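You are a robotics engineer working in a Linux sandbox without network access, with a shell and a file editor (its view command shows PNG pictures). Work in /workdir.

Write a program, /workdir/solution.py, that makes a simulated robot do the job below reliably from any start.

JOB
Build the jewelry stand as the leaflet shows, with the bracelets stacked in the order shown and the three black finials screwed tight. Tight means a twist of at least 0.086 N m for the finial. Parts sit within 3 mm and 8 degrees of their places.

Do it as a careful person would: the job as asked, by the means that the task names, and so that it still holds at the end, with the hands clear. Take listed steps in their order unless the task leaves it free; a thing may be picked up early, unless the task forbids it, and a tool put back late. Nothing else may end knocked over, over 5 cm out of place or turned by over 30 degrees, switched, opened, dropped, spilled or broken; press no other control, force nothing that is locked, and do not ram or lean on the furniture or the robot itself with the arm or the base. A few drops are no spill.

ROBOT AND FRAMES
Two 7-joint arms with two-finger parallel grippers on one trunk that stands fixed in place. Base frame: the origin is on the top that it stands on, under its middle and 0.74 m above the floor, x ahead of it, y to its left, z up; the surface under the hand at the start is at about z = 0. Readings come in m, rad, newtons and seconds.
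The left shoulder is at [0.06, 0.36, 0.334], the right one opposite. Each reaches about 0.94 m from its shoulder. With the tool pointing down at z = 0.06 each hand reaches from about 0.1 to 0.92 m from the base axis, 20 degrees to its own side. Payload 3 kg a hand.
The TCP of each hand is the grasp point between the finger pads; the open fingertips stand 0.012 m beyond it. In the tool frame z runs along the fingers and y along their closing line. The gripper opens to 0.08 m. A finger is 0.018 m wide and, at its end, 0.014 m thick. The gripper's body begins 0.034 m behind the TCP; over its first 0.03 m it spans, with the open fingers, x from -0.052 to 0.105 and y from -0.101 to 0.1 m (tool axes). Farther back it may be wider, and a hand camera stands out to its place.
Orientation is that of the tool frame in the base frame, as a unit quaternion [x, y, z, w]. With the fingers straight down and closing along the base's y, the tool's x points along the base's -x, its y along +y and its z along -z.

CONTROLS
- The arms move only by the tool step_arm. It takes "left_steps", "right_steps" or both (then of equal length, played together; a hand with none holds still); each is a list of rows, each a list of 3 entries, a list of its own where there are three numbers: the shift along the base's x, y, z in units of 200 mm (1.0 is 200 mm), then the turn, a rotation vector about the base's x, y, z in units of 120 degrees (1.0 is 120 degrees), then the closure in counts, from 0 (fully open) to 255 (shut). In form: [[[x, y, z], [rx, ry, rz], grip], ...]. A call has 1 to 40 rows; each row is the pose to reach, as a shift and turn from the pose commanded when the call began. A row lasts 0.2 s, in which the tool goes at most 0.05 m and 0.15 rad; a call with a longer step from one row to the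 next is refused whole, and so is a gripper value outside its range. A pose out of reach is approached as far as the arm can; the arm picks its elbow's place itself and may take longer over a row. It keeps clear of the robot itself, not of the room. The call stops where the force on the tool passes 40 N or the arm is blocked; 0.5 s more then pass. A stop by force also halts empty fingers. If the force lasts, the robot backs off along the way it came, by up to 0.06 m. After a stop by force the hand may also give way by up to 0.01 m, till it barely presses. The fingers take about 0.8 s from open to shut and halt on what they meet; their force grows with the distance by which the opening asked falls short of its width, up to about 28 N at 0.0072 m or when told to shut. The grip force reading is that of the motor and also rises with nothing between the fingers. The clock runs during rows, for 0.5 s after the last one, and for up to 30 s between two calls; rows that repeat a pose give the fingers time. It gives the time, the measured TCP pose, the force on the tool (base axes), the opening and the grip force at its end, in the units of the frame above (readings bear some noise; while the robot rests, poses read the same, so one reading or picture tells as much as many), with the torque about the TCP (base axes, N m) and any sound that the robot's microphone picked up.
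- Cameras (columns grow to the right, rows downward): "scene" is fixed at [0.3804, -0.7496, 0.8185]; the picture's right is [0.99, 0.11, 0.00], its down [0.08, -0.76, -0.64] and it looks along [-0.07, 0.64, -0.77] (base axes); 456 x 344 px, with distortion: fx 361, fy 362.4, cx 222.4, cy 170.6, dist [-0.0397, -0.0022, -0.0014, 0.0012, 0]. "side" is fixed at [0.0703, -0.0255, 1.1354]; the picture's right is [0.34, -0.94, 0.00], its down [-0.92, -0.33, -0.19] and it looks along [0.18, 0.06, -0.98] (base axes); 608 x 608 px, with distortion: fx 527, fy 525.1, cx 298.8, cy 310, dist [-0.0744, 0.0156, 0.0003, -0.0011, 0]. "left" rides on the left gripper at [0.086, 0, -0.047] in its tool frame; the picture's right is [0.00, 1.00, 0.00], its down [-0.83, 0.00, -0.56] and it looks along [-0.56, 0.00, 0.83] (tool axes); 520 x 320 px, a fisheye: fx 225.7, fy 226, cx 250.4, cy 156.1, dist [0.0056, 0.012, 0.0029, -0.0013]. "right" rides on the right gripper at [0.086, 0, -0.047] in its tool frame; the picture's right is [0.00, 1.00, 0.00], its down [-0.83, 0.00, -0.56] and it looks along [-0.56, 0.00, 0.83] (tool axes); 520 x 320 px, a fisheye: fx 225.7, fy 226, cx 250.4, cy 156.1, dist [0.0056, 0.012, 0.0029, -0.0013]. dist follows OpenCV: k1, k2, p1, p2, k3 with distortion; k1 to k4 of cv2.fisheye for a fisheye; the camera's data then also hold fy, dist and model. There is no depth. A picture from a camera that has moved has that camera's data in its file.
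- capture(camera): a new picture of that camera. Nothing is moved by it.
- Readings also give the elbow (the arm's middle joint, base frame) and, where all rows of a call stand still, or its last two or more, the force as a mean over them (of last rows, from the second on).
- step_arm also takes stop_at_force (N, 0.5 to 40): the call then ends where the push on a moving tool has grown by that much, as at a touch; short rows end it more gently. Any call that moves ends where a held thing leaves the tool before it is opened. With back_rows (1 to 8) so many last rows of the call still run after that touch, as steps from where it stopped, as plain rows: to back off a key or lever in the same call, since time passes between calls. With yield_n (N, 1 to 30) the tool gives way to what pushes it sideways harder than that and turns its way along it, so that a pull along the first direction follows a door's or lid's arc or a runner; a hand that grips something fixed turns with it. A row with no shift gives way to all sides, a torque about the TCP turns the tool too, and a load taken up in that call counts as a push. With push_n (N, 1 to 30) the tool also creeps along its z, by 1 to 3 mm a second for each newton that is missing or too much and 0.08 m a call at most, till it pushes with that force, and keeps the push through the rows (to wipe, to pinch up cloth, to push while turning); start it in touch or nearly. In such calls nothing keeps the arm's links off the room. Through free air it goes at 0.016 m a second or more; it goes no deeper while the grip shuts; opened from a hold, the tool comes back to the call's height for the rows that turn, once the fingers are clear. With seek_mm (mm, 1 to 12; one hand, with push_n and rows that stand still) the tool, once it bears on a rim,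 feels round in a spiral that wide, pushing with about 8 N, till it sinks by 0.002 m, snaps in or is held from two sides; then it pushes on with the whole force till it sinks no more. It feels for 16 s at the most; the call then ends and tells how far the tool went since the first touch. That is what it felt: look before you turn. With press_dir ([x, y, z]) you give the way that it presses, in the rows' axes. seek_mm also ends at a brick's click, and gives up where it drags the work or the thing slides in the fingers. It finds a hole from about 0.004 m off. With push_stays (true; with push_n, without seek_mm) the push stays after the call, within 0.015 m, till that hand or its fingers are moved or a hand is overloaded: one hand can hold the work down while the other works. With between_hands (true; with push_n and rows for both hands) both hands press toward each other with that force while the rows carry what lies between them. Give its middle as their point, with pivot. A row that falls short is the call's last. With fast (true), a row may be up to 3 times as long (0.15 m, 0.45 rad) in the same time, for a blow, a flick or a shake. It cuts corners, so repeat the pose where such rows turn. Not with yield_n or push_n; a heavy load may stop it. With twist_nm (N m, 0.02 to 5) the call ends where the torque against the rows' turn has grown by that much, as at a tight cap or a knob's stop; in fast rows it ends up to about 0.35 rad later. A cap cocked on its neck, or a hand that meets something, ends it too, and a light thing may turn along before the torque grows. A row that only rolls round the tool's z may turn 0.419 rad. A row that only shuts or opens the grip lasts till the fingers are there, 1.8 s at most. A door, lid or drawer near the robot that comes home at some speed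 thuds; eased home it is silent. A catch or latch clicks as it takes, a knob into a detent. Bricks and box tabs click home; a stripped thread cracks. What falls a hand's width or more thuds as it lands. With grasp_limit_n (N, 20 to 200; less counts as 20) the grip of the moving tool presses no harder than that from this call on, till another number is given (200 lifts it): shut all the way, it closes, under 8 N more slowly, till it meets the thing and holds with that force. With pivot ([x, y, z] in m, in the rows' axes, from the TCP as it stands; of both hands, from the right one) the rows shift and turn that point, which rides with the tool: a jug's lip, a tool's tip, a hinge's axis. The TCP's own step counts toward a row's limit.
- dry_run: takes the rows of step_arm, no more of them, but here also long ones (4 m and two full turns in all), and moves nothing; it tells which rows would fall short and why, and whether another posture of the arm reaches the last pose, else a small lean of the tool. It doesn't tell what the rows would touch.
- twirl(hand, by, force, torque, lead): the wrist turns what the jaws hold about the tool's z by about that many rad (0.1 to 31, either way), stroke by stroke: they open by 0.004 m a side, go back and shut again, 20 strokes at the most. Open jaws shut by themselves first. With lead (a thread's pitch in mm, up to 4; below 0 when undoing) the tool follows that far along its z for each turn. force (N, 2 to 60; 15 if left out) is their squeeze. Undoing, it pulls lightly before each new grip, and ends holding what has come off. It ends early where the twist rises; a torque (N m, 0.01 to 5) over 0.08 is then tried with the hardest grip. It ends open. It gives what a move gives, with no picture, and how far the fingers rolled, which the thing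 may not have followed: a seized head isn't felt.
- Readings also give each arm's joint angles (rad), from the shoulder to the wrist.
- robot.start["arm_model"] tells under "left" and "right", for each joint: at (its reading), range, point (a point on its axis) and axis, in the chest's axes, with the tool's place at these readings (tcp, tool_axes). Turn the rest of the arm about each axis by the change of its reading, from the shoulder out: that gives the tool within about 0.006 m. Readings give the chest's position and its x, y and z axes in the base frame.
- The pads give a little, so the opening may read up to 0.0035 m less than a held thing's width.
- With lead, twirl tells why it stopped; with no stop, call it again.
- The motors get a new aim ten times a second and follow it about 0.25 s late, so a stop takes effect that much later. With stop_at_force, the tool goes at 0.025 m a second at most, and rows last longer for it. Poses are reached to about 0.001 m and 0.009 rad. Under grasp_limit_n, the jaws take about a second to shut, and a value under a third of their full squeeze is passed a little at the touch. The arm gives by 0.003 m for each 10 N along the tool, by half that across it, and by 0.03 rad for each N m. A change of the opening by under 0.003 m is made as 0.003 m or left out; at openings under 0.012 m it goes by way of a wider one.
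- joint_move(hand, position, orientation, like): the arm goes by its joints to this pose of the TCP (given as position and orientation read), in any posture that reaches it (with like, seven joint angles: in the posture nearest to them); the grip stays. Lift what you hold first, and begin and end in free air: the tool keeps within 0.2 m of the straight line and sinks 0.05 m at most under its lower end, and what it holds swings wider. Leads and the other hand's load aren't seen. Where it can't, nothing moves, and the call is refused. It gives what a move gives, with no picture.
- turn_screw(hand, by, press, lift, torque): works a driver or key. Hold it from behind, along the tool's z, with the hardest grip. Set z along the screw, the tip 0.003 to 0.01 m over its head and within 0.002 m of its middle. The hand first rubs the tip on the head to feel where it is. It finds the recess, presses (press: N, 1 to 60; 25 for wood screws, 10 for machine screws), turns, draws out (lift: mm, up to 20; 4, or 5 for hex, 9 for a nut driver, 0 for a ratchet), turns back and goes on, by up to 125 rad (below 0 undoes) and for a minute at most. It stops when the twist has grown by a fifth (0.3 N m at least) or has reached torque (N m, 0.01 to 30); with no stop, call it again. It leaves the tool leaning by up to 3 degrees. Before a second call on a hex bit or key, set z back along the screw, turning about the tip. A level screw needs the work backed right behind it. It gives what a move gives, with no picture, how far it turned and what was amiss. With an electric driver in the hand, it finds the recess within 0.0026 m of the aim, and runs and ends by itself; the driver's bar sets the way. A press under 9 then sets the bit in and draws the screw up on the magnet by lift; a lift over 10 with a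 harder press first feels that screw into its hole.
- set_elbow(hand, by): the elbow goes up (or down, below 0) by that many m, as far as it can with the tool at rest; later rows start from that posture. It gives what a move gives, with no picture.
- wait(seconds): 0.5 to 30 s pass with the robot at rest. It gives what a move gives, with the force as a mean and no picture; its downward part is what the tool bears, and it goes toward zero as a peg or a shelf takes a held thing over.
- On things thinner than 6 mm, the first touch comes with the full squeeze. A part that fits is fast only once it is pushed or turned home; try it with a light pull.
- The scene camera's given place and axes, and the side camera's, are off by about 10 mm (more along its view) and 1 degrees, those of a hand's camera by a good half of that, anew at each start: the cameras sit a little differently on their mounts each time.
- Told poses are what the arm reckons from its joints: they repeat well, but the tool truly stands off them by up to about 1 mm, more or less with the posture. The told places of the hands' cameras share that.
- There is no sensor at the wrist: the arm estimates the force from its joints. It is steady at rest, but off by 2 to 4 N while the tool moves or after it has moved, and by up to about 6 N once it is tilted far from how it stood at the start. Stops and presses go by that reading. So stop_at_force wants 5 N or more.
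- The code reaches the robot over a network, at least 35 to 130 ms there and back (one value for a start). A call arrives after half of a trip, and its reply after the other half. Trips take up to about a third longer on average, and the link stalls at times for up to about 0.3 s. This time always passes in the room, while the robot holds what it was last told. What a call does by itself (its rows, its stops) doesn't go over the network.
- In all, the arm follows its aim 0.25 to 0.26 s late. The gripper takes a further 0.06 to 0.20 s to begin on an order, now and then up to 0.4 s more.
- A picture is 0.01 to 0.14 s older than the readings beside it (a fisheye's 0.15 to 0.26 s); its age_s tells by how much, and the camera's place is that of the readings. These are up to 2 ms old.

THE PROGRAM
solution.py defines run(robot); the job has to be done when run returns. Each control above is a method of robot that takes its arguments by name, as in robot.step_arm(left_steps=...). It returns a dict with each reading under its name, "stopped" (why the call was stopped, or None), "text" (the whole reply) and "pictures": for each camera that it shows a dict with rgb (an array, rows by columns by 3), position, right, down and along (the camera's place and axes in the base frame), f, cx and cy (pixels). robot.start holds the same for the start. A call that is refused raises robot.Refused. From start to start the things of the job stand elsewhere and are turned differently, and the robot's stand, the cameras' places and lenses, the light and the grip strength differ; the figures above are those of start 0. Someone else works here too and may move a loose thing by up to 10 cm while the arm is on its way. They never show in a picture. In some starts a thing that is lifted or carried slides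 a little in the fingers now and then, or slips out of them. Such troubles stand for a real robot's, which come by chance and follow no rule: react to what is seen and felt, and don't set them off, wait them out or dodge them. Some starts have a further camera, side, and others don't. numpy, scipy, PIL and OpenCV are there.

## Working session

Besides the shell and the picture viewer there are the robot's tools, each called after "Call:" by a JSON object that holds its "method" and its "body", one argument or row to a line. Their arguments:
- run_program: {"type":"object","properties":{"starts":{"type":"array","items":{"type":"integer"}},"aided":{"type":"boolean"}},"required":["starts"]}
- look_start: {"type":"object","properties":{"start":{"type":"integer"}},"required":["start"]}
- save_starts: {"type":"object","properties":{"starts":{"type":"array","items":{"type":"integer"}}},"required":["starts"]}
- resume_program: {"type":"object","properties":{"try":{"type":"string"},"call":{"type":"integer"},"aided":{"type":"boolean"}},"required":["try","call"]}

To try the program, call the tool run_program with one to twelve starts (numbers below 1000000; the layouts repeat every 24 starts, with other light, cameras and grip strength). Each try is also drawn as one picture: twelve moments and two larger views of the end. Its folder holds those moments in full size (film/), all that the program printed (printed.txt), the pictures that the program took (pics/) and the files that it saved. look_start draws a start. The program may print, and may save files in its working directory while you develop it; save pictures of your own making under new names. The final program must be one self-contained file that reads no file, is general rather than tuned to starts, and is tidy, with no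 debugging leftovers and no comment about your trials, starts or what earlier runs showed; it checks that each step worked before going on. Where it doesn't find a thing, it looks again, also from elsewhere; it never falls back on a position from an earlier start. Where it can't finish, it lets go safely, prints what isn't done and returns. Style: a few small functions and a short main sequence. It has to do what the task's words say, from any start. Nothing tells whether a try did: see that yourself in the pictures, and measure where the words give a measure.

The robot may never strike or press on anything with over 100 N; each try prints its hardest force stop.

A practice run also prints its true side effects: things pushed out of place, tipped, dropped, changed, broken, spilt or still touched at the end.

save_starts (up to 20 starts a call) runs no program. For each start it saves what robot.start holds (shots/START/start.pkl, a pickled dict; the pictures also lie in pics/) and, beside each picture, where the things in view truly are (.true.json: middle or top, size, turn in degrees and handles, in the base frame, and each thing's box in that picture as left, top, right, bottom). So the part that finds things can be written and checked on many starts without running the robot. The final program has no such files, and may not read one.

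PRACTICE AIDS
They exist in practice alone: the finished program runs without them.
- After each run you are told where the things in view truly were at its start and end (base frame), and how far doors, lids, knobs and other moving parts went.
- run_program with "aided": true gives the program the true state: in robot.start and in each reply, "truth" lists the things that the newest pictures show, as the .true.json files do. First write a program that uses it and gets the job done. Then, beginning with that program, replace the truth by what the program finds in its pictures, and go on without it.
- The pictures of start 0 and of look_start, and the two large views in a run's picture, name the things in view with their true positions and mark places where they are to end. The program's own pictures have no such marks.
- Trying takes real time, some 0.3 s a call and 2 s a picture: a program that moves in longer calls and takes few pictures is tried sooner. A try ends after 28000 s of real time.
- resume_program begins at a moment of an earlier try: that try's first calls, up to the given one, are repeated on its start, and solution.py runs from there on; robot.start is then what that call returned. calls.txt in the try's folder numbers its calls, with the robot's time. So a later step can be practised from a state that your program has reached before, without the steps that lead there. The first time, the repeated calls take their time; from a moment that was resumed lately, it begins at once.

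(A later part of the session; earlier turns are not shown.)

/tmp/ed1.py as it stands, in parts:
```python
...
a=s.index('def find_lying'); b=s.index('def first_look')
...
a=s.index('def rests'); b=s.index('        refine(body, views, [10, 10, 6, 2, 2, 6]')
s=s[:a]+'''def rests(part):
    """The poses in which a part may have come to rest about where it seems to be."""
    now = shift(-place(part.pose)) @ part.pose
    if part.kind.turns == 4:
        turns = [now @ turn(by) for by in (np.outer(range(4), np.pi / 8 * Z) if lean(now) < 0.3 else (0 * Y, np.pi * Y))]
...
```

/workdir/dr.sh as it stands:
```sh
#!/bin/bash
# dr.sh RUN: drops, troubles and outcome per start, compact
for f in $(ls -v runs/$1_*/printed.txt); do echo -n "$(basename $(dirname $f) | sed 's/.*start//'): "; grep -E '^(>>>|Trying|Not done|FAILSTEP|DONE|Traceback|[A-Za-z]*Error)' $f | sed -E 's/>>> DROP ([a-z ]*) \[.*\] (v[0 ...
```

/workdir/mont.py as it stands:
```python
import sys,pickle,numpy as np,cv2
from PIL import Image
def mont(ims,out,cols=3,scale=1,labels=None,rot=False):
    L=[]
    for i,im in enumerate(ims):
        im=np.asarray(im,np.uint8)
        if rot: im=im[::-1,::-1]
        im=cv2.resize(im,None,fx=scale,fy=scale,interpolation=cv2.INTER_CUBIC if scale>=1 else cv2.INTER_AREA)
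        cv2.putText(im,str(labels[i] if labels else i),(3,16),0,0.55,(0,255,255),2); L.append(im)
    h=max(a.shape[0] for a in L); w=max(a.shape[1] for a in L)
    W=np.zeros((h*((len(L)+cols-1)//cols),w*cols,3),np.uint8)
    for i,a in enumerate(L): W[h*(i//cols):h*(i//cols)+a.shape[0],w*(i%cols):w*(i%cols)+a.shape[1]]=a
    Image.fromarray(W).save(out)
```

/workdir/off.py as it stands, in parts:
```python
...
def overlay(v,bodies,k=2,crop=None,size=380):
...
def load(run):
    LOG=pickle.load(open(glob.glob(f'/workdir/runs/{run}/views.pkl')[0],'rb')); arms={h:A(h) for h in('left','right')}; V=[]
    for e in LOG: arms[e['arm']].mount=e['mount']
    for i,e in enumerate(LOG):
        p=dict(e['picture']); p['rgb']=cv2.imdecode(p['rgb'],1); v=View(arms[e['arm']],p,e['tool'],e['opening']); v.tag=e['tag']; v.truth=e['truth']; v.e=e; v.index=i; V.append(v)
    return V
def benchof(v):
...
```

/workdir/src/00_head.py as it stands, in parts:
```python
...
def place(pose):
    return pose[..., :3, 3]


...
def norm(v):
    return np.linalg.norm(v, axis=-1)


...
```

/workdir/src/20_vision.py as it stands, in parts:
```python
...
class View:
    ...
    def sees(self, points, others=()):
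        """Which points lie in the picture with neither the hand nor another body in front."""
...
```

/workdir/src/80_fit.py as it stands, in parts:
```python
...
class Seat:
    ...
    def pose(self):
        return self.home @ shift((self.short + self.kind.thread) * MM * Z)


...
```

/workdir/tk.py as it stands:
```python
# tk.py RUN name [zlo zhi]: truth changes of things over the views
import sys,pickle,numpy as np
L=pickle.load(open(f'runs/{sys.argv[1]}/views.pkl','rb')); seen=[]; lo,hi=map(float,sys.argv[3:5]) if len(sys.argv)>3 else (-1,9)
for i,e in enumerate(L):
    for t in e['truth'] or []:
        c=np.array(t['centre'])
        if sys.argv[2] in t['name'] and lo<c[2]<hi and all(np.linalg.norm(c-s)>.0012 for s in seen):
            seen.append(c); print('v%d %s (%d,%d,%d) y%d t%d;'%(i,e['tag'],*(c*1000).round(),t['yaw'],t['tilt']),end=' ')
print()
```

Call:
{"method": "run_program", "body": {
  "starts": [72,73,74,75,76,77,78,79,80,81,82,83]
}}

```text
start 72: the program ran to its end; ended at 1810 s after 1033 calls; force stops 0; side effects: none; picture: runs/034_start72/film.png
truly, at the start (base frame, m): marble base middle [0.346, -0.05, 0.026], turned -90.0 degrees; bracelet column middle [0.404, -0.26, 0.042], turned -34.0 degrees; resin bracelet middle [0.218, -0.394, 0.014], turned 129.0 degrees; resin bracelet middle [0.198, -0.276, 0.012], turned 176.0 degrees; resin bracelet middle [0.479, -0.406, 0.014], turned -68.0 degrees; ring cone middle [0.399, 0.16, 0.035], turned -177.0 degrees; ring cone middle [0.447, -0.054, 0.035], turned 84.0 degrees; earring cup middle [0.464, -0.125, 0.015], turned -90.0 degrees; tall brass post middle [0.441, 0.205, 0.111], turned -90.0 degrees; necklace bar middle [0.305, 0.36, 0.01], turned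 42.0 degrees; medium brass post middle [0.441, 0.26, 0.091], turned -90.0 degrees; necklace bar middle [0.384, 0.299, 0.015], turned -83.0 degrees; short brass post middle [0.441, 0.15, 0.071], turned -90.0 degrees; necklace bar middle [0.197, -0.013, 0.013], turned 62.0 degrees; finial middle [0.212, 0.393, 0.012], turned 94.0 degrees; finial middle [0.209, 0.218, 0.016], turned -105.0 degrees
truly, at the end (base frame, m): marble base middle [0.346, -0.05, 0.026], turned -90.0 degrees; bracelet column middle [0.321, 0.039, 0.06], turned 111.0 degrees; resin bracelet middle [0.321, 0.039, 0.032], turned -64.0 degrees; resin bracelet middle [0.32, 0.038, 0.048], turned 141.0 degrees; resin bracelet middle [0.32, 0.038, 0.064], turned -8.0 degrees; ring cone middle [0.315, -0.086, 0.053], turned -72.0 degrees; ring cone middle [0.315, -0.038, 0.053], turned 140.0 degrees; earring cup middle [0.318, -0.147, 0.027], turned -19.0 degrees; tall brass post middle [0.395, 0.04, 0.129], turned -89.0 degrees; necklace bar middle [0.394, 0.04, 0.223], turned 90.0 degrees; medium brass post middle [0.394, -0.05, 0.109], turned -178.0 degrees; necklace bar middle [0.394, -0.14, 0.143], turned -91.0 degrees; short brass post middle [0.394, -0.14, 0.089], turned -88.0 degrees; necklace bar middle [0.394, -0.05, 0.183], turned 89.0 degrees; finial middle [0.395, 0.04, 0.235], turned -9.0 degrees; finial middle [0.394, -0.05, 0.195], turned 73.0 degrees

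start 73: the program ran to its end; ended at 2439 s after 1293 calls; force stops 0; side effects: none; picture: runs/034_start73/film.png
truly, at the start (base frame, m): marble base middle [0.346, -0.05, 0.026], turned -90.0 degrees; bracelet column middle [0.46, -0.202, 0.042], turned 9.0 degrees; resin bracelet middle [0.211, -0.428, 0.012], turned -135.0 degrees; resin bracelet middle [0.237, -0.282, 0.014], turned -153.0 degrees; resin bracelet middle [0.357, -0.411, 0.014], turned -35.0 degrees; ring cone middle [0.479, 0.069, 0.035], turned -19.0 degrees; ring cone middle [0.374, -0.254, 0.035], turned 10.0 degrees; earring cup middle [0.464, -0.125, 0.015], turned -90.0 degrees; tall brass post middle [0.441, 0.205, 0.111], turned -90.0 degrees; necklace bar middle [0.466, 0.353, 0.015], turned -100.0 degrees; medium brass post middle [0.441, 0.26, 0.091], turned -90.0 degrees; necklace bar middle [0.187, 0.342, 0.009], turned 81.0 degrees; short brass post middle [0.441, 0.15, 0.071], turned -90.0 degrees; necklace bar middle [0.198, 0.007, 0.012], turned -108.0 degrees; finial middle [0.257, 0.198, 0.018], turned 93.0 degrees; finial middle [0.332, 0.395, 0.012], turned 177.0 degrees
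truly, at the end (base frame, m): marble base middle [0.332, -0.041, 0.026], turned -94.0 degrees; bracelet column middle [0.311, 0.049, 0.06], turned 22.0 degrees; resin bracelet middle [0.312, 0.048, 0.032], turned -124.0 degrees; resin bracelet middle [0.315, 0.046, 0.048], turned -87.0 degrees; resin bracelet middle [0.311, 0.048, 0.064], turned 24.0 degrees; ring cone middle [0.297, -0.075, 0.053], turned 50.0 degrees; ring cone middle [0.3, -0.027, 0.053], turned 16.0 degrees; earring cup middle [0.297, -0.137, 0.027], turned -37.0 degrees; tall brass post middle [0.385, 0.045, 0.129], turned -92.0 degrees; necklace bar middle [0.373, -0.134, 0.143], turned -95.0 degrees; medium brass post middle [0.379, -0.045, 0.109], turned 177.0 degrees; necklace bar middle [0.386, 0.045, 0.223], turned -94.0 degrees; short brass post middle [0.373, -0.134, 0.089], turned -92.0 degrees; necklace bar middle [0.379, -0.045, 0.183], turned -94.0 degrees; finial middle [0.385, 0.045, 0.235], turned 50.0 degrees; finial middle [0.379, -0.045, 0.195], turned 76.0 degrees

start 74: the program ran to its end; ended at 1852 s after 1036 calls; force stops 0; side effects: none; picture: runs/034_start74/film.png
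truly, at the start (base frame, m): marble base middle [0.346, -0.05, 0.026], turned -90.0 degrees; bracelet column middle [0.456, -0.27, 0.042], turned -21.0 degrees; resin bracelet middle [0.275, -0.397, 0.014], turned -32.0 degrees; resin bracelet middle [0.286, -0.265, 0.014], turned -90.0 degrees; resin bracelet middle [0.457, -0.392, 0.014], turned -136.0 degrees; ring cone middle [0.401, 0.15, 0.035], turned -129.0 degrees; ring cone middle [0.485, 0.088, 0.035], turned 102.0 degrees; earring cup middle [0.464, -0.125, 0.015], turned -90.0 degrees; tall brass post middle [0.441, 0.205, 0.111], turned -90.0 degrees; necklace bar middle [0.469, 0.31, 0.015], turned 167.0 degrees; medium brass post middle [0.441, 0.26, 0.091], turned -90.0 degrees; necklace bar middle [0.239, 0.368, 0.01], turned 45.0 degrees; short brass post middle [0.441, 0.15, 0.071], turned -90.0 degrees; necklace bar middle [0.356, 0.19, 0.023], turned -90.0 degrees; finial middle [0.21, 0.149, 0.016], turned -3.0 degrees; finial middle [0.249, 0.099, 0.018], turned 96.0 degrees
truly, at the end (base frame, m): marble base middle [0.346, -0.05, 0.026], turned -90.0 degrees; bracelet column middle [0.32, 0.038, 0.06], turned -122.0 degrees; resin bracelet middle [0.321, 0.039, 0.032], turned -16.0 degrees; resin bracelet middle [0.321, 0.037, 0.048], turned -14.0 degrees; resin bracelet middle [0.321, 0.038, 0.064], turned 151.0 degrees; ring cone middle [0.314, -0.086, 0.053], turned -30.0 degrees; ring cone middle [0.314, -0.038, 0.053], turned 161.0 degrees; earring cup middle [0.318, -0.147, 0.027], turned -48.0 degrees; tall brass post middle [0.394, 0.04, 0.129], turned -88.0 degrees; necklace bar middle [0.394, -0.05, 0.183], turned 90.0 degrees; medium brass post middle [0.394, -0.05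, 0.109], turned -177.0 degrees; necklace bar middle [0.394, 0.04, 0.223], turned 91.0 degrees; short brass post middle [0.394, -0.14, 0.089], turned -88.0 degrees; necklace bar middle [0.394, -0.14, 0.143], turned -92.0 degrees; finial middle [0.394, -0.14, 0.155], turned 106.0 degrees; finial middle [0.394, 0.04, 0.235], turned 174.0 degrees

start 75: the program ran to its end; ended at 1668 s after 929 calls; force stops 0; side effects: none; picture: runs/034_start75/film.png
truly, at the start (base frame, m): marble base middle [0.3, 0.041, 0.026], turned -76.0 degrees; bracelet column middle [0.394, -0.161, 0.042], turned 121.0 degrees; resin bracelet middle [0.182, -0.235, 0.011], turned -59.0 degrees; resin bracelet middle [0.286, -0.165, 0.014], turned -90.0 degrees; resin bracelet middle [0.337, -0.376, 0.012], turned -96.0 degrees; ring cone middle [0.473, 0.143, 0.035], turned -136.0 degrees; ring cone middle [0.46, 0.064, 0.035], turned -112.0 degrees; earring cup middle [0.464, -0.025, 0.015], turned -90.0 degrees; tall brass post middle [0.441, 0.305, 0.111], turned -90.0 degrees; necklace bar middle [0.328, 0.486, 0.013], turned -64.0 degrees; medium brass post middle [0.441, 0.36, 0.091], turned -90.0 degrees; necklace bar middle [0.339, 0.294, 0.023], turned 134.0 degrees; short brass post middle [0.441, 0.25, 0.071], turned -90.0 degrees; necklace bar middle [0.199, 0.263, 0.009], turned -86.0 degrees; finial middle [0.409, 0.437, 0.018], turned 40.0 degrees; finial middle [0.461, 0.442, 0.018], turned -85.0 degrees
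truly, at the end (base frame, m): marble base middle [0.3, 0.041, 0.026], turned -76.0 degrees; bracelet column middle [0.254, 0.121, 0.06], turned -117.0 degrees; resin bracelet middle [0.253, 0.121, 0.032], turned -129.0 degrees; resin bracelet middle [0.254, 0.119, 0.048], turned -75.0 degrees; resin bracelet middle [0.253, 0.119, 0.064], turned -35.0 degrees; ring cone middle [0.278, -0.001, 0.053], turned 174.0 degrees; ring cone middle [0.266, 0.045, 0.053], turned 154.0 degrees; earring cup middle [0.297, -0.061, 0.027], turned -33.0 degrees; tall brass post middle [0.325, 0.14, 0.128], turned 12.0 degrees; necklace bar middle [0.347, 0.053, 0.183], turned -77.0 degrees; medium brass post middle [0.347, 0.053, 0.108], turned -164.0 degrees; necklace bar middle [0.368, -0.035, 0.143], turned 104.0 degrees; short brass post middle [0.368, -0.035, 0.088], turned 16.0 degrees; necklace bar middle [0.325, 0.14, 0.223], turned 104.0 degrees; finial middle [0.368, -0.035, 0.155], turned 1.0 degrees; finial middle [0.347, 0.053, 0.195], turned 71.0 degrees

start 76: the program ran to its end; ended at 1108 s after 642 calls; force stops 0; side effects: none; picture: runs/034_start76/film.png
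truly, at the start (base frame, m): marble base middle [0.346, 0.05, 0.026], turned -90.0 degrees; bracelet column middle [0.423, -0.175, 0.042], turned -4.0 degrees; resin bracelet middle [0.202, -0.307, 0.012], turned -153.0 degrees; resin bracelet middle [0.233, -0.191, 0.014], turned 156.0 degrees; resin bracelet middle [0.408, -0.314, 0.014], turned 140.0 degrees; ring cone middle [0.479, 0.26, 0.035], turned -148.0 degrees; ring cone middle [0.466, 0.195, 0.035], turned 0.0 degrees; earring cup middle [0.464, -0.025, 0.015], turned -90.0 degrees; tall brass post middle [0.441, 0.305, 0.111], turned -90.0 degrees; necklace bar middle [0.316, 0.48, 0.012], turned 145.0 degrees; medium brass post middle [0.441, 0.36, 0.091], turned -90.0 degrees; necklace bar middle [0.48, 0.357, 0.015], turned 101.0 degrees; short brass post middle [0.441, 0.25, 0.071], turned -90.0 degrees; necklace bar middle [0.328, 0.354, 0.02], turned -59.0 degrees; finial middle [0.405, 0.343, 0.018], turned 148.0 degrees; finial middle [0.249, 0.305, 0.018], turned -166.0 degrees
truly, at the end (base frame, m): marble base middle [0.346, 0.05, 0.026], turned -90.0 degrees; bracelet column middle [0.32, 0.139, 0.06], turned -160.0 degrees; resin bracelet middle [0.201, -0.307, 0.012], turned -153.0 degrees; resin bracelet middle [0.233, -0.191, 0.014], turned 156.0 degrees; resin bracelet middle [0.408, -0.314, 0.014], turned 140.0 degrees; ring cone middle [0.592, 0.31, 0.01], turned 75.0 degrees; ring cone middle [0.314, 0.062, 0.053], turned 71.0 degrees; earring cup middle [0.318, -0.047, 0.027], turned -16.0 degrees; tall brass post middle [0.441, 0.305, 0.111], turned -90.0 degrees; necklace bar middle [0.316, 0.48, 0.012], turned 145.0 degrees; medium brass post middle [0.441, 0.36,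 0.091], turned -90.0 degrees; necklace bar middle [0.48, 0.357, 0.015], turned 101.0 degrees; short brass post middle [0.441, 0.25, 0.071], turned -90.0 degrees; necklace bar middle [0.328, 0.354, 0.02], turned -59.0 degrees; finial middle [0.405, 0.343, 0.018], turned 148.0 degrees; finial middle [0.249, 0.305, 0.018], turned -166.0 degrees

start 77: the program ran to its end; ended at 1939 s after 1131 calls; force stops 0; side effects: none; picture: runs/034_start77/film.png
truly, at the start (base frame, m): marble base middle [0.346, -0.05, 0.026], turned -90.0 degrees; bracelet column middle [0.467, -0.212, 0.042], turned 108.0 degrees; resin bracelet middle [0.225, -0.391, 0.014], turned -36.0 degrees; resin bracelet middle [0.224, -0.259, 0.014], turned -53.0 degrees; resin bracelet middle [0.354, -0.347, 0.014], turned -90.0 degrees; ring cone middle [0.454, -0.04, 0.035], turned -145.0 degrees; ring cone middle [0.308, -0.224, 0.035], turned 98.0 degrees; earring cup middle [0.464, -0.125, 0.015], turned -90.0 degrees; tall brass post middle [0.441, 0.205, 0.111], turned -90.0 degrees; necklace bar middle [0.226, 0.231, 0.019], turned -160.0 degrees; medium brass post middle [0.441, 0.26, 0.091], turned -90.0 degrees; necklace bar middle [0.196, 0.114, 0.012], turned -73.0 degrees; short brass post middle [0.441, 0.15, 0.071], turned -90.0 degrees; necklace bar middle [0.245, 0.322, 0.015], turned -125.0 degrees; finial middle [0.328, 0.363, 0.012], turned -161.0 degrees; finial middle [0.401, 0.207, 0.018], turned 66.0 degrees
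truly, at the end (base frame, m): marble base middle [0.346, -0.05, 0.026], turned -90.0 degrees; bracelet column middle [0.32, 0.039, 0.06], turned -180.0 degrees; resin bracelet middle [0.32, 0.038, 0.032], turned -18.0 degrees; resin bracelet middle [0.32, 0.037, 0.048], turned 20.0 degrees; resin bracelet middle [0.32, 0.038, 0.064], turned -41.0 degrees; ring cone middle [0.314, -0.038, 0.053], turned -91.0 degrees; ring cone middle [0.314, -0.086, 0.053], turned 97.0 degrees; earring cup middle [0.319, -0.147, 0.027], turned -15.0 degrees; tall brass post middle [0.394, 0.04, 0.129], turned -87.0 degrees; necklace bar middle [0.394, 0.04, 0.223], turned -90.0 degrees; medium brass post middle [0.394, -0.05, 0.109], turned -179.0 degrees; necklace bar middle [0.394, -0.14, 0.143], turned 90.0 degrees; short brass post middle [0.394, -0.14, 0.089], turned -89.0 degrees; necklace bar middle [0.394, -0.05, 0.183], turned 90.0 degrees; finial middle [0.394, -0.14, 0.155], turned 107.0 degrees; finial middle [0.394, -0.05, 0.195], turned 118.0 degrees

start 78: the program ran to its end; ended at 1851 s after 1103 calls; force stops 0; side effects: none; picture: runs/034_start78/film.png
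truly, at the start (base frame, m): marble base middle [0.252, 0.108, 0.026], turned 90.0 degrees; bracelet column middle [0.407, -0.121, 0.042], turned 178.0 degrees; resin bracelet middle [0.236, -0.23, 0.014], turned -90.0 degrees; resin bracelet middle [0.11, -0.215, 0.008], turned -92.0 degrees; resin bracelet middle [0.332, -0.221, 0.014], turned -173.0 degrees; ring cone middle [0.43, 0.252, 0.035], turned 11.0 degrees; ring cone middle [0.302, -0.11, 0.035], turned 166.0 degrees; earring cup middle [0.389, -0.001, 0.015], turned -123.0 degrees; tall brass post middle [0.391, 0.355, 0.111], turned -90.0 degrees; necklace bar middle [0.301, 0.551, 0.009], turned -178.0 degrees; medium brass post middle [0.391, 0.41, 0.091], turned -90.0 degrees; necklace bar middle [0.297, 0.362, 0.021], turned 31.0 degrees; short brass post middle [0.391, 0.3, 0.071], turned -90.0 degrees; necklace bar middle [0.461, 0.463, 0.009], turned -98.0 degrees; finial middle [0.193, 0.55, 0.012], turned 11.0 degrees; finial middle [0.379, 0.472, 0.018], turned -80.0 degrees
truly, at the end (base frame, m): marble base middle [0.252, 0.108, 0.026], turned 90.0 degrees; bracelet column middle [0.277, 0.02, 0.06], turned 57.0 degrees; resin bracelet middle [0.277, 0.019, 0.032], turned -148.0 degrees; resin bracelet middle [0.278, 0.019, 0.048], turned -124.0 degrees; resin bracelet middle [0.277, 0.021, 0.064], turned 20.0 degrees; ring cone middle [0.284, 0.144, 0.053], turned 163.0 degrees; ring cone middle [0.283, 0.096, 0.053], turned -133.0 degrees; earring cup middle [0.281, 0.207, 0.027], turned 102.0 degrees; tall brass post middle [0.453, 0.127, 0.006], turned -57.0 degrees; necklace bar middle [0.301, 0.551, 0.009], turned -178.0 degrees; medium brass post middle [0.391, 0.41,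 0.091], turned -90.0 degrees; necklace bar middle [0.297, 0.362, 0.021], turned 31.0 degrees; short brass post middle [0.391, 0.3, 0.071], turned -90.0 degrees; necklace bar middle [0.461, 0.463, 0.009], turned -98.0 degrees; finial middle [0.193, 0.55, 0.012], turned 11.0 degrees; finial middle [0.379, 0.472, 0.018], turned -80.0 degrees

start 79: the program ran to its end; ended at 1619 s after 944 calls; force stops 0; side effects: none; picture: runs/034_start79/film.png
truly, at the start (base frame, m): marble base middle [0.346, 0.0, 0.026], turned -90.0 degrees; bracelet column middle [0.386, -0.198, 0.042], turned 130.0 degrees; resin bracelet middle [0.242, -0.347, 0.014], turned 60.0 degrees; resin bracelet middle [0.127, -0.211, 0.008], turned 59.0 degrees; resin bracelet middle [0.43, -0.361, 0.014], turned -128.0 degrees; ring cone middle [0.402, 0.187, 0.035], turned 14.0 degrees; ring cone middle [0.451, 0.031, 0.035], turned -55.0 degrees; earring cup middle [0.308, -0.198, 0.015], turned 0.0 degrees; tall brass post middle [0.441, 0.255, 0.111], turned -90.0 degrees; necklace bar middle [0.483, 0.384, 0.015], turned -35.0 degrees; medium brass post middle [0.441, 0.31, 0.091], turned -90.0 degrees; necklace bar middle [0.228, -0.011, 0.015], turned -102.0 degrees; short brass post middle [0.441, 0.2, 0.071], turned -90.0 degrees; necklace bar middle [0.328, 0.421, 0.009], turned 173.0 degrees; finial middle [0.489, 0.239, 0.018], turned 67.0 degrees; finial middle [0.385, 0.354, 0.018], turned -159.0 degrees
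truly, at the end (base frame, m): marble base middle [0.346, 0.0, 0.026], turned -90.0 degrees; bracelet column middle [0.321, 0.088, 0.06], turned 102.0 degrees; resin bracelet middle [0.321, 0.088, 0.032], turned 77.0 degrees; resin bracelet middle [0.32, 0.087, 0.048], turned 139.0 degrees; resin bracelet middle [0.321, 0.089, 0.064], turned -68.0 degrees; ring cone middle [0.314, -0.036, 0.053], turned 88.0 degrees; ring cone middle [0.314, 0.012, 0.053], turned -121.0 degrees; earring cup middle [0.318, -0.098, 0.027], turned 15.0 degrees; tall brass post middle [0.394, 0.09, 0.129], turned -88.0 degrees; necklace bar middle [0.394, -0.09, 0.143], turned -90.0 degrees; medium brass post middle [0.394, 0.0, 0.109], turned -178.0 degrees; necklace bar middle [0.394, 0.0, 0.183], turned -90.0 degrees; short brass post middle [0.394, -0.09, 0.089], turned -178.0 degrees; necklace bar middle [0.394, 0.09, 0.223], turned -90.0 degrees; finial middle [0.394, -0.09, 0.155], turned -12.0 degrees; finial middle [0.394, 0.0, 0.195], turned -166.0 degrees

start 80: the program ran to its end; ended at 1793 s after 1017 calls; force stops 0; side effects: none; picture: runs/034_start80/film.png
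truly, at the start (base frame, m): marble base middle [0.268, 0.204, 0.026], turned -102.0 degrees; bracelet column middle [0.402, -0.01, 0.042], turned 86.0 degrees; resin bracelet middle [0.081, -0.159, 0.008], turned 117.0 degrees; resin bracelet middle [0.205, -0.012, 0.014], turned -171.0 degrees; resin bracelet middle [0.283, -0.119, 0.014], turned -21.0 degrees; ring cone middle [0.416, 0.354, 0.035], turned 109.0 degrees; ring cone middle [0.396, 0.246, 0.035], turned -72.0 degrees; earring cup middle [0.416, 0.172, 0.015], turned 169.0 degrees; tall brass post middle [0.391, 0.455, 0.111], turned -90.0 degrees; necklace bar middle [0.445, 0.573, 0.015], turned -92.0 degrees; medium brass post middle [0.391, 0.51, 0.091], turned -90.0 degrees; necklace bar middle [0.267, 0.571, 0.015], turned 174.0 degrees; short brass post middle [0.391, 0.4, 0.071], turned -90.0 degrees; necklace bar middle [0.155, 0.49, 0.014], turned 25.0 degrees; finial middle [0.26, 0.642, 0.012], turned -116.0 degrees; finial middle [0.44, 0.487, 0.018], turned -3.0 degrees
truly, at the end (base frame, m): marble base middle [0.268, 0.204, 0.026], turned -102.0 degrees; bracelet column middle [0.261, 0.296, 0.06], turned 164.0 degrees; resin bracelet middle [0.261, 0.296, 0.032], turned -108.0 degrees; resin bracelet middle [0.261, 0.296, 0.048], turned 87.0 degrees; resin bracelet middle [0.261, 0.295, 0.064], turned 13.0 degrees; ring cone middle [0.23, 0.175, 0.053], turned 167.0 degrees; ring cone middle [0.24, 0.222, 0.053], turned 7.0 degrees; earring cup middle [0.221, 0.113, 0.027], turned 124.0 degrees; tall brass post middle [0.334, 0.282, 0.129], turned -101.0 degrees; necklace bar middle [0.296, 0.106, 0.143], turned 77.0 degrees; medium brass post middle [0.315, 0.194, 0.109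], turned 80.0 degrees; necklace bar middle [0.315, 0.194, 0.183], turned 77.0 degrees; short brass post middle [0.296, 0.106, 0.089], turned 170.0 degrees; necklace bar middle [0.334, 0.282, 0.223], turned -101.0 degrees; finial middle [0.296, 0.106, 0.155], turned -151.0 degrees; finial middle [0.315, 0.194, 0.195], turned -98.0 degrees

start 81: the program ran to its end; ended at 1948 s after 1049 calls; force stops 0; side effects: none; picture: runs/034_start81/film.png
truly, at the start (base frame, m): marble base middle [0.346, -0.05, 0.026], turned -90.0 degrees; bracelet column middle [0.466, -0.196, 0.042], turned -87.0 degrees; resin bracelet middle [0.199, -0.402, 0.012], turned 161.0 degrees; resin bracelet middle [0.264, -0.269, 0.014], turned 33.0 degrees; resin bracelet middle [0.401, -0.343, 0.014], turned -54.0 degrees; ring cone middle [0.452, 0.051, 0.035], turned 140.0 degrees; ring cone middle [0.399, 0.144, 0.035], turned 165.0 degrees; earring cup middle [0.46, -0.08, 0.015], turned -2.0 degrees; tall brass post middle [0.441, 0.205, 0.111], turned -90.0 degrees; necklace bar middle [0.222, 0.163, 0.015], turned -46.0 degrees; medium brass post middle [0.441, 0.26, 0.091], turned -90.0 degrees; necklace bar middle [0.48, 0.327, 0.015], turned 39.0 degrees; short brass post middle [0.441, 0.15, 0.071], turned -90.0 degrees; necklace bar middle [0.226, 0.045, 0.015], turned 79.0 degrees; finial middle [0.226, 0.388, 0.012], turned -73.0 degrees; finial middle [0.295, 0.247, 0.018], turned 78.0 degrees
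truly, at the end (base frame, m): marble base middle [0.346, -0.05, 0.026], turned -90.0 degrees; bracelet column middle [0.32, 0.038, 0.06], turned 1.0 degrees; resin bracelet middle [0.32, 0.037, 0.032], turned -142.0 degrees; resin bracelet middle [0.32, 0.037, 0.048], turned -11.0 degrees; resin bracelet middle [0.32, 0.038, 0.064], turned 6.0 degrees; ring cone middle [0.314, -0.038, 0.053], turned 43.0 degrees; ring cone middle [0.314, -0.086, 0.053], turned -92.0 degrees; earring cup middle [0.318, -0.148, 0.027], turned 15.0 degrees; tall brass post middle [0.394, 0.04, 0.129], turned -90.0 degrees; necklace bar middle [0.394, -0.05, 0.183], turned 91.0 degrees; medium brass post middle [0.394, -0.05, 0.109], turned -179.0 degrees; necklace bar middle [0.394, -0.14, 0.143], turned 89.0 degrees; short brass post middle [0.394, -0.14, 0.089], turned -88.0 degrees; necklace bar middle [0.394, 0.04, 0.223], turned 90.0 degrees; finial middle [0.394, 0.04, 0.235], turned -152.0 degrees; finial middle [0.394, -0.05, 0.195], turned 85.0 degrees

start 82: the program ran to its end; ended at 1784 s after 1002 calls; force stops 0; side effects: none; picture: runs/034_start82/film.png
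truly, at the start (base frame, m): marble base middle [0.243, -0.031, 0.026], turned 0.0 degrees; bracelet column middle [0.414, -0.319, 0.042], turned -96.0 degrees; resin bracelet middle [0.229, -0.454, 0.014], turned -90.0 degrees; resin bracelet middle [0.23, -0.339, 0.014], turned -90.0 degrees; resin bracelet middle [0.368, -0.511, 0.014], turned -136.0 degrees; ring cone middle [0.432, -0.05, 0.035], turned -176.0 degrees; ring cone middle [0.393, -0.133, 0.035], turned 78.0 degrees; earring cup middle [0.377, -0.233, 0.015], turned 18.0 degrees; tall brass post middle [0.386, 0.131, 0.111], turned -90.0 degrees; necklace bar middle [0.304, 0.274, 0.015], turned 87.0 degrees; medium brass post middle [0.386, 0.186, 0.091], turned -90.0 degrees; necklace bar middle [0.234, 0.321, 0.012], turned 67.0 degrees; short brass post middle [0.386, 0.076, 0.071], turned -90.0 degrees; necklace bar middle [0.347, 0.138, 0.015], turned -84.0 degrees; finial middle [0.371, 0.255, 0.018], turned 169.0 degrees; finial middle [0.188, 0.099, 0.018], turned 150.0 degrees
truly, at the end (base frame, m): marble base middle [0.243, -0.031, 0.026], turned 0.0 degrees; bracelet column middle [0.155, -0.057, 0.06], turned -19.0 degrees; resin bracelet middle [0.155, -0.057, 0.032], turned -46.0 degrees; resin bracelet middle [0.155, -0.056, 0.048], turned 70.0 degrees; resin bracelet middle [0.154, -0.056, 0.064], turned -118.0 degrees; ring cone middle [0.279, -0.063, 0.053], turned -154.0 degrees; ring cone middle [0.231, -0.062, 0.053], turned 12.0 degrees; earring cup middle [0.342, -0.058, 0.027], turned -76.0 degrees; tall brass post middle [0.153, 0.017, 0.129], turned -179.0 degrees; necklace bar middle [0.332, 0.017, 0.143], turned 179.0 degrees; medium brass post middle [0.243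, 0.017, 0.109], turned 92.0 degrees; necklace bar middle [0.243, 0.018, 0.183], turned 1.0 degrees; short brass post middle [0.332, 0.018, 0.089], turned -178.0 degrees; necklace bar middle [0.153, 0.018, 0.223], turned -179.0 degrees; finial middle [0.243, 0.017, 0.195], turned 158.0 degrees; finial middle [0.153, 0.017, 0.235], turned 77.0 degrees

start 83: the program ran to its end; ended at 2006 s after 1128 calls; force stops 0; side effects: none; picture: runs/034_start83/film.png
truly, at the start (base frame, m): marble base middle [0.346, -0.1, 0.026], turned -90.0 degrees; bracelet column middle [0.441, -0.288, 0.042], turned 105.0 degrees; resin bracelet middle [0.286, -0.43, 0.014], turned -90.0 degrees; resin bracelet middle [0.257, -0.322, 0.014], turned 44.0 degrees; resin bracelet middle [0.46, -0.401, 0.014], turned 151.0 degrees; ring cone middle [0.467, 0.039, 0.035], turned -55.0 degrees; ring cone middle [0.462, -0.215, 0.035], turned 113.0 degrees; earring cup middle [0.467, -0.142, 0.015], turned -93.0 degrees; tall brass post middle [0.441, 0.155, 0.111], turned -90.0 degrees; necklace bar middle [0.237, 0.03, 0.015], turned 106.0 degrees; medium brass post middle [0.441, 0.21, 0.091], turned -90.0 degrees; necklace bar middle [0.334, 0.153, 0.023], turned -89.0 degrees; short brass post middle [0.441, 0.1, 0.071], turned -90.0 degrees; necklace bar middle [0.226, 0.208, 0.017], turned -40.0 degrees; finial middle [0.364, 0.256, 0.018], turned 115.0 degrees; finial middle [0.38, 0.132, 0.018], turned 151.0 degrees
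truly, at the end (base frame, m): marble base middle [0.346, -0.1, 0.026], turned -90.0 degrees; bracelet column middle [0.321, -0.012, 0.06], turned -148.0 degrees; resin bracelet middle [0.32, -0.012, 0.032], turned 116.0 degrees; resin bracelet middle [0.321, -0.012, 0.048], turned -153.0 degrees; resin bracelet middle [0.321, -0.012, 0.064], turned -152.0 degrees; ring cone middle [0.315, -0.136, 0.053], turned 29.0 degrees; ring cone middle [0.314, -0.088, 0.053], turned 114.0 degrees; earring cup middle [0.319, -0.198, 0.027], turned -34.0 degrees; tall brass post middle [0.395, -0.01, 0.129], turned -179.0 degrees; necklace bar middle [0.394, -0.01, 0.223], turned 90.0 degrees; medium brass post middle [0.394, -0.1, 0.109], turned -88.0 degrees; necklace bar middle [0.394, -0.19, 0.143], turned -90.0 degrees; short brass post middle [0.394, -0.19, 0.089], turned -87.0 degrees; necklace bar middle [0.394, -0.1, 0.183], turned 90.0 degrees; finial middle [0.394, -0.19, 0.155], turned 32.0 degrees; finial middle [0.394, -0.1, 0.195], turned 5.0 degrees
```

```bash
cd /workdir; ./dr.sh 034; python3 tk.py 034_start73 marble; grep -n -E "gain|Trying|Not done|carrier fit 0.[0-3]|^[a-z]* ?[a-z]* (left|right)" runs/034_start73/printed.txt | grep -v '##' | tr -s ' ' | cut -c1-90 | tail -n +8 | head -50
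```

```text
72: 
73: 2x ~bar left arm has no clear way. 2x fingers missed the bar. bar gone. 2x yellow bracelet does not show in the middle of the column. 
74: 
75: finial gone. 
76: ~cone 2x no cone reach. cone nogrip. no cone reach. cone nogrip. no cone reach. cone nogrip. no cone reach. cone nogrip. no cone reach. cone nogrip. no cone reach. cone nogrip. no cone reach. cone nogrip. Not done: the cone could not be fitted. Still to be fitted: cone, red bracelet, yellow bracelet, teal bracelet, tall post, medium post, short post, bar, finial. 
77: ~cone ~red bracelet ~bar 
78: 2x ~cone 2x fingers missed the cone. ~cone 4x fingers missed the cone. cone has been put down again and again. ~tall post 10x no tall post reach. Not done: the tall post could not be fitted. Still to be fitted: tall post, medium post, short post, bar, finial. 
79: 
80: 3x left arm has no clear way. 3x left arm cannot get there. Not done: the left arm cannot get there. 3x left arm cannot get there. Not done: the left arm cannot get there. 
81: 
82: 3x right arm cannot get there. Not done: the right arm cannot get there. 2x yellow bracelet does not show in the middle of the column. 
83: yellow bracelet gone. ~teal bracelet ~bar 

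63:red bracelet right [ 406.57 -301.23 14. ]
75:yellow bracelet left [ 237.39 -281.99 14.42]
87:teal bracelet right [ 356.91 -411.81 13.75]
99:tall post left [441.64 203.53 111. ]
108:medium post left [441.68 258.53 91. ]
117:short post right [441.59 148.53 71. ]
128:bar left [463.79 353.41 14.94]
133:bar left [432.55 473.59 9. ]
142:bar right [198.42 6.95 12.75]
147:bar right [ 405.99 -426.69 15. ]
155:bar left [188.46 340.94 8.63]
160:Trying again: the bar slipped out of the fingers.
161: base gain 0.00 [ 1.55 -0.03 0. 0. 0. 0.66]
164:bar left [ 361.16 -136.53 36.94]
168:Trying again: the bar slipped out of the fingers.
169:Trying again: the left arm has no clear way.
170: base gain 0.17 [-13.57 8.4 -0. 0. 0. -3.24]
173:bar right [ 369.69 -168.04 33.91]
177:Trying again: the fingers missed the bar.
178: base gain 0.00 [ 0.29 -0.07 -0. -0. 0. 0.04]
180:bar right [ 363.65 -172.24 31.28]
184:Trying again: the fingers missed the bar.
185: base gain -0.00 [-0.19 0.23 -0. -0. -0. 0.01]
187:bar left [ 362.38 -151.31 32.9 ]
192:bar right [ 331.46 -301.35 15.06]
194:Trying again: the bar is not where it was.
195: base gain -0.00 [-0.49 0.01 -0. 0. 0. -0.08]
198:bar right [ 333.33 -282.03 18.93]
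201:bar right [ 327.09 -293.69 15. ]
209:finial left [340.01 348.65 18.26]
217:finial left [329.47 394.01 11.79]
225:finial right [256.9 197.73 18. ]
237:Trying again: the yellow bracelet does not show in the middle of the column.
240:Trying again: the yellow bracelet does not show in the middle of the column.
```

```bash
cd /workdir && sed -n '155,194p;232,260p' runs/034_start73/printed.txt | grep -v -E "stock|^ *$" | sed 's/joints allow a turn[^|]*|//' | tr -s ' ' | cut -c1-190; cat v.py | head -20; head -c 600 runs/034_start73/calls.txt
```

```text
bar left [188.46 340.94 8.63]
 settle v137 fit 0.49 lean 92.4 off flat 19.5 [187.41 341.34 10.1 ]
 hover v141 sure 0.22 pitch 46
 gripped [ 0.43 -0.23 -0.54 -0.11 0.29 -0.11] [0. 3. 1.2] 0.0169 False
 !! refused left [ 0.87 -0.69 0.09 2.72 -0.2 1.86 -0.34] [ 1.58 0.82 -0.29 2.07 0.15 -0.45 -2.89] [ 1.83 0.93 -0.7 2.04 -0.42 -0.47 -2.17]
Trying again: the bar slipped out of the fingers.
 base gain 0.00 [ 1.55 -0.03 0. 0. 0. 0.66]
 seen bar 0.05 [ 361. -137. 37.] 5;
bar left [ 361.16 -136.53 36.94]
 settle v149 fit 0.64 lean 85.7 off flat 17.4 [ 364.77 -133.93 32.58]
 hover v153 sure 0.07 pitch 50
 gripped [ 4.11 -5.49 5.01 -0.16 -0.09 -0.14] [11.1 -9.6 7. ] 0.0257 False
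Trying again: the bar slipped out of the fingers.
Trying again: the left arm has no clear way.
 base gain 0.17 [-13.57 8.4 -0. 0. 0. -3.24]
 seen bar 0.03 [ 370. -168. 34.] 5;
bar right [ 369.69 -168.04 33.91]
 settle v160 fit 0.39 lean 95.4 off flat 18.8 [ 363.65 -172.24 31.28]
 hover v164 sure 0.07 pitch -29
 gripped [-0.33 0.44 -0.42 0.29 0.04 -0.1 ] [ 0.2 -2.1 -1.5] 0.0 False
Trying again: the fingers missed the bar.
 base gain 0.00 [ 0.29 -0.07 -0. -0. 0. 0.04]
bar right [ 363.65 -172.24 31.28]
 settle v171 fit 0.57 lean 88.2 off flat 18.0 [ 362.38 -151.31 32.9 ]
 hover v175 sure 0.20 pitch -30
 gripped [ 0.45 0.28 -0.25 -0.14 -0.1 -0.33] [ 0.2 -2. -1.5] 0.0 False
Trying again: the fingers missed the bar.
 base gain -0.00 [-0.19 0.23 -0. -0. -0. 0.01]
bar left [ 362.38 -151.31 32.9 ]
 settle v182 fit 0.57 lean 84.7 off flat 17.5 [ 361.71 -145.28 32.93]
 hover v186 sure 0.20 pitch -29
 gripped [ 2.35 2.63 -0.24 -0.07 -0.19 -0.93] [3.8 6.3 2. ] 0.0187 False
 set down [ 331.46 -301.35 15.06] lean 85 -0.8259607933737666
bar right [ 331.46 -301.35 15.06]
 settle v189 fit 0.20 lean 98.8 off flat 19.4 [ 331.49 -289.21 11.68]
Trying again: the bar is not where it was.
0.55 0.09* 0.04* screw 1.5 -0.00
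 carrier fit 0.68 [-0.02 0.44 0.04] v237
 seated v237 sure 0.21 [-0.04 0.43 -0.02 0.07 -0.07 0.16] 
 carrier fit 0.66 [0.2 0.42 0.15] v241
 seated v241 sure 0.08 [-0.02 0.64 0.05 0.29 0.22 0.3 ] 
Trying again: the yellow bracelet does not show in the middle of the column.
 carrier fit 0.66 [-0.09 0.63 -0.02] v245
 seated v245 sure 0.05 [0.34 1.15 0.1 0.11 0.19 0.09] 
Trying again: the yellow bracelet does not show in the middle of the column.
 carrier fit 0.66 [ 0.23 0.4 -0.08] v249
 seated v249 sure 0.19 [ 0.34 0.42 0.15 -0.14 0.25 0.01] 
 carrier fit 0.65 [-0.41 0.78 0.15] v253
 seated v253 sure 0.34 [-4.49 0.46 0.46 0.21 -0.84 0.18] 
 carrier fit 0.68 [-0.71 0.55 -0.25] v257
 seated v257 sure 0.29 [-1.61 0.29 1.03 -0.59 -0.92 -0.77] 
 pinch 0.0094 [-1. -1.1 0.5]
 pinch 0.0094 [-0.4 -0.3 0.6]
 pinch 0.0094 [0.7 1.5 1.5]
real 3071 s cpu 377 s views 261
# v.py RUN i,j,k [k=zoom] : montage of logged views with the believed bodies
from off import *
from PIL import Image
V=load(sys.argv[1]); I=list(map(int,sys.argv[2].split(','))); mode=sys.argv[3] if len(sys.argv)>3 else 'full'; ims=[]
for i in I:
    v=V[i]; b=benchof(V[min(i+1,len(V)-1)] if 'next' in mode else v); P=b.loose+b.fitted
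    if 'full' in mode: im=overlay(v,[] if 'bare' in mode else P+[b.base],2); im=cv2.resize(im,(780,480),interpolation=cv2.INTER_AREA)
    else:
        name=sys.argv[4] if len(sys.argv)>4 else ''
        p=min([p for p in P if name in p.kind.name],key=lambda p:norm(p.skin-place(v.tool)).min()); im=overlay(v,[] if 'bare' in mode else P+[b.base],6,p)
    cv2.putText(im,str(i),(3,16),0,.6,(255,255,0),2); ims.append(im)
w=2 if 'full' in mode else 4
while len(ims)>w and len(ims)%w: ims.append(0*ims[0])
Image.fromarray(np.vstack([np.hstack(ims[i:i+w]) for i in range(0,len(ims),w)])).save('/tmp/a.png')
1 0.8 s step_arm
2 2.4 s step_arm
3 3.2 s step_arm
4 4.9 s step_arm
5 6.0 s wait
6 6.1 s capture
7 7.2 s wait
8 7.3 s capture
9 10.4 s joint_move
10 12.4 s joint_move
11 13.6 s wait
12 13.7 s capture
13 16.2 s joint_move
14 17.3 s wait
15 17.4 s capture
16 20.5 s joint_move
17 21.6 s wait
18 21.7 s capture
19 23.8 s joint_move
20 24.9 s wait
21 25.0 s capture
22 27.6 s joint_move
23 28.7 s wait
24 28.8 s capture
25 32.8 s joint_move
26 35.4 s joint_move
27 36.5 s wait
28 36.6 s capture
29 39.0 s joint_move
30 40.1 s wait
31 40.2 s capture
32 43.3 s joint_move
33 44.4 s wait
34 44.5 s capture
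3
```

```bash
cd /workdir && python3 v.py 034_start73 241,243,249,251,245,247,153,164 crop yellow; cp /tmp/a.png /tmp/b.png; python3 v.py 034_start73 149,151,160,162 full,next
```

```text
(no output)
```

View /tmp/b.png

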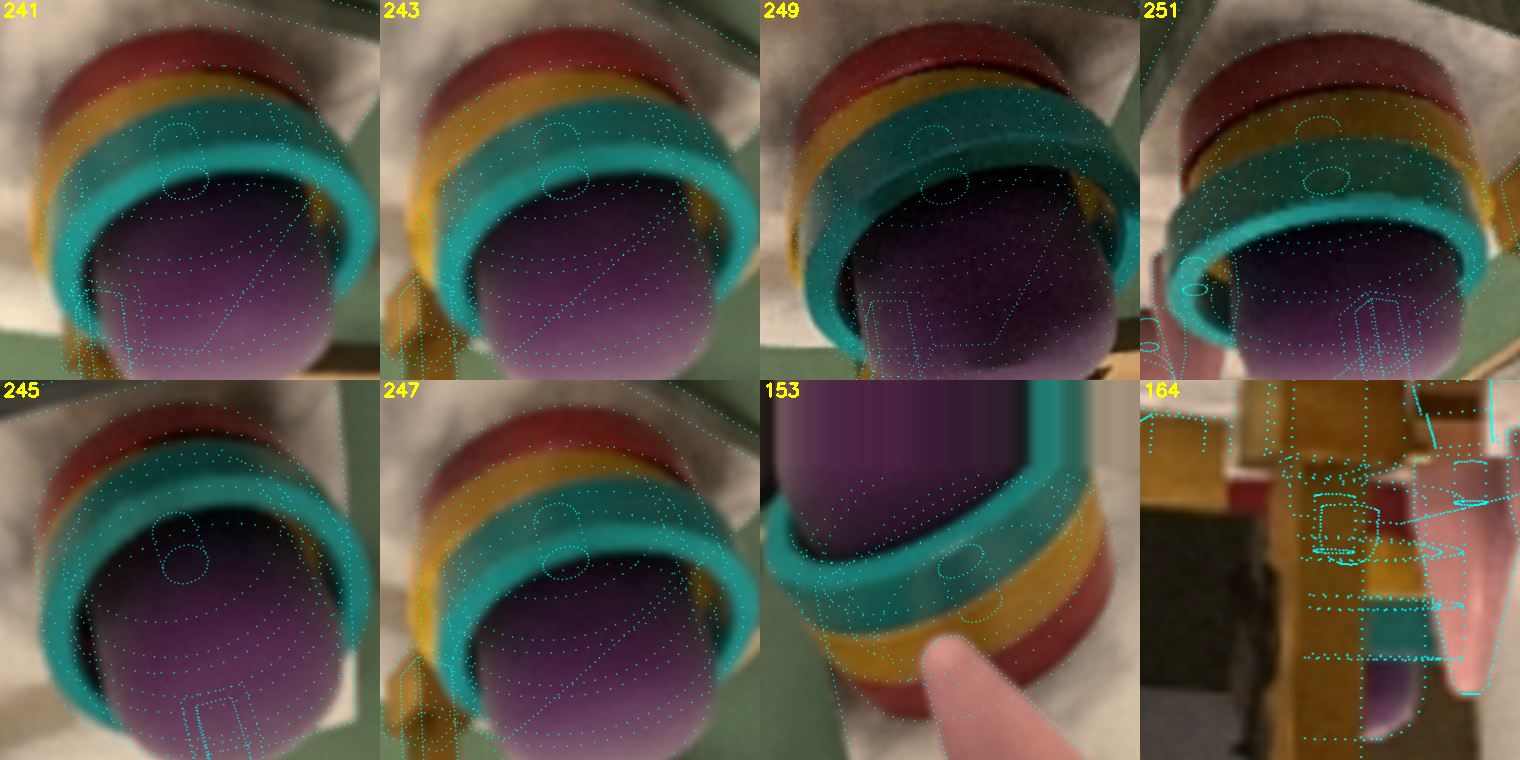

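```bash
cd /workdir && for s in 76 78; do grep -v -E "stock|^ *$|##|gain" runs/034_start$s/printed.txt | awk -v s=$s '(s==76 && /cone slipped/) || (s==78 && /post slipped/) {f=1} f' | head -9 | tr -s ' ' | cut -c1-200; done; python3 - <<'EOF'
from off import *
ims=[]
for run,c in (('034_start76',(.592,.31,.01)),('034_start78',(.453,.127,.006))):
    V=load(run); V=V[len(V)-40:]; c=np.array([c])
    vs=sorted([v for v in V if v.sees(c)[0]],key=lambda v:norm(place(v.eye)-c[0]))
    for v in (vs[0],vs[len(vs)//2]):
        b=benchof(v); ims.append(cv2.resize(overlay(v,b.loose+b.leaflets,2),(780,480),interpolation=cv2.INTER_AREA))
    print(b.leaflets[0].pose[:3,3]*1000,b.mat.pose[:3,3]*1000)
cv2.imwrite('/tmp/a.png',np.vstack([np.hstack(ims[:2]),np.hstack(ims[2:])])[...,::-1])
EOF
```

```text
[524.3  44.7   0.4] [356.3  48.8  -0. ]
[465.  143.1  -0.1] [307.   99.5  -0. ]
```

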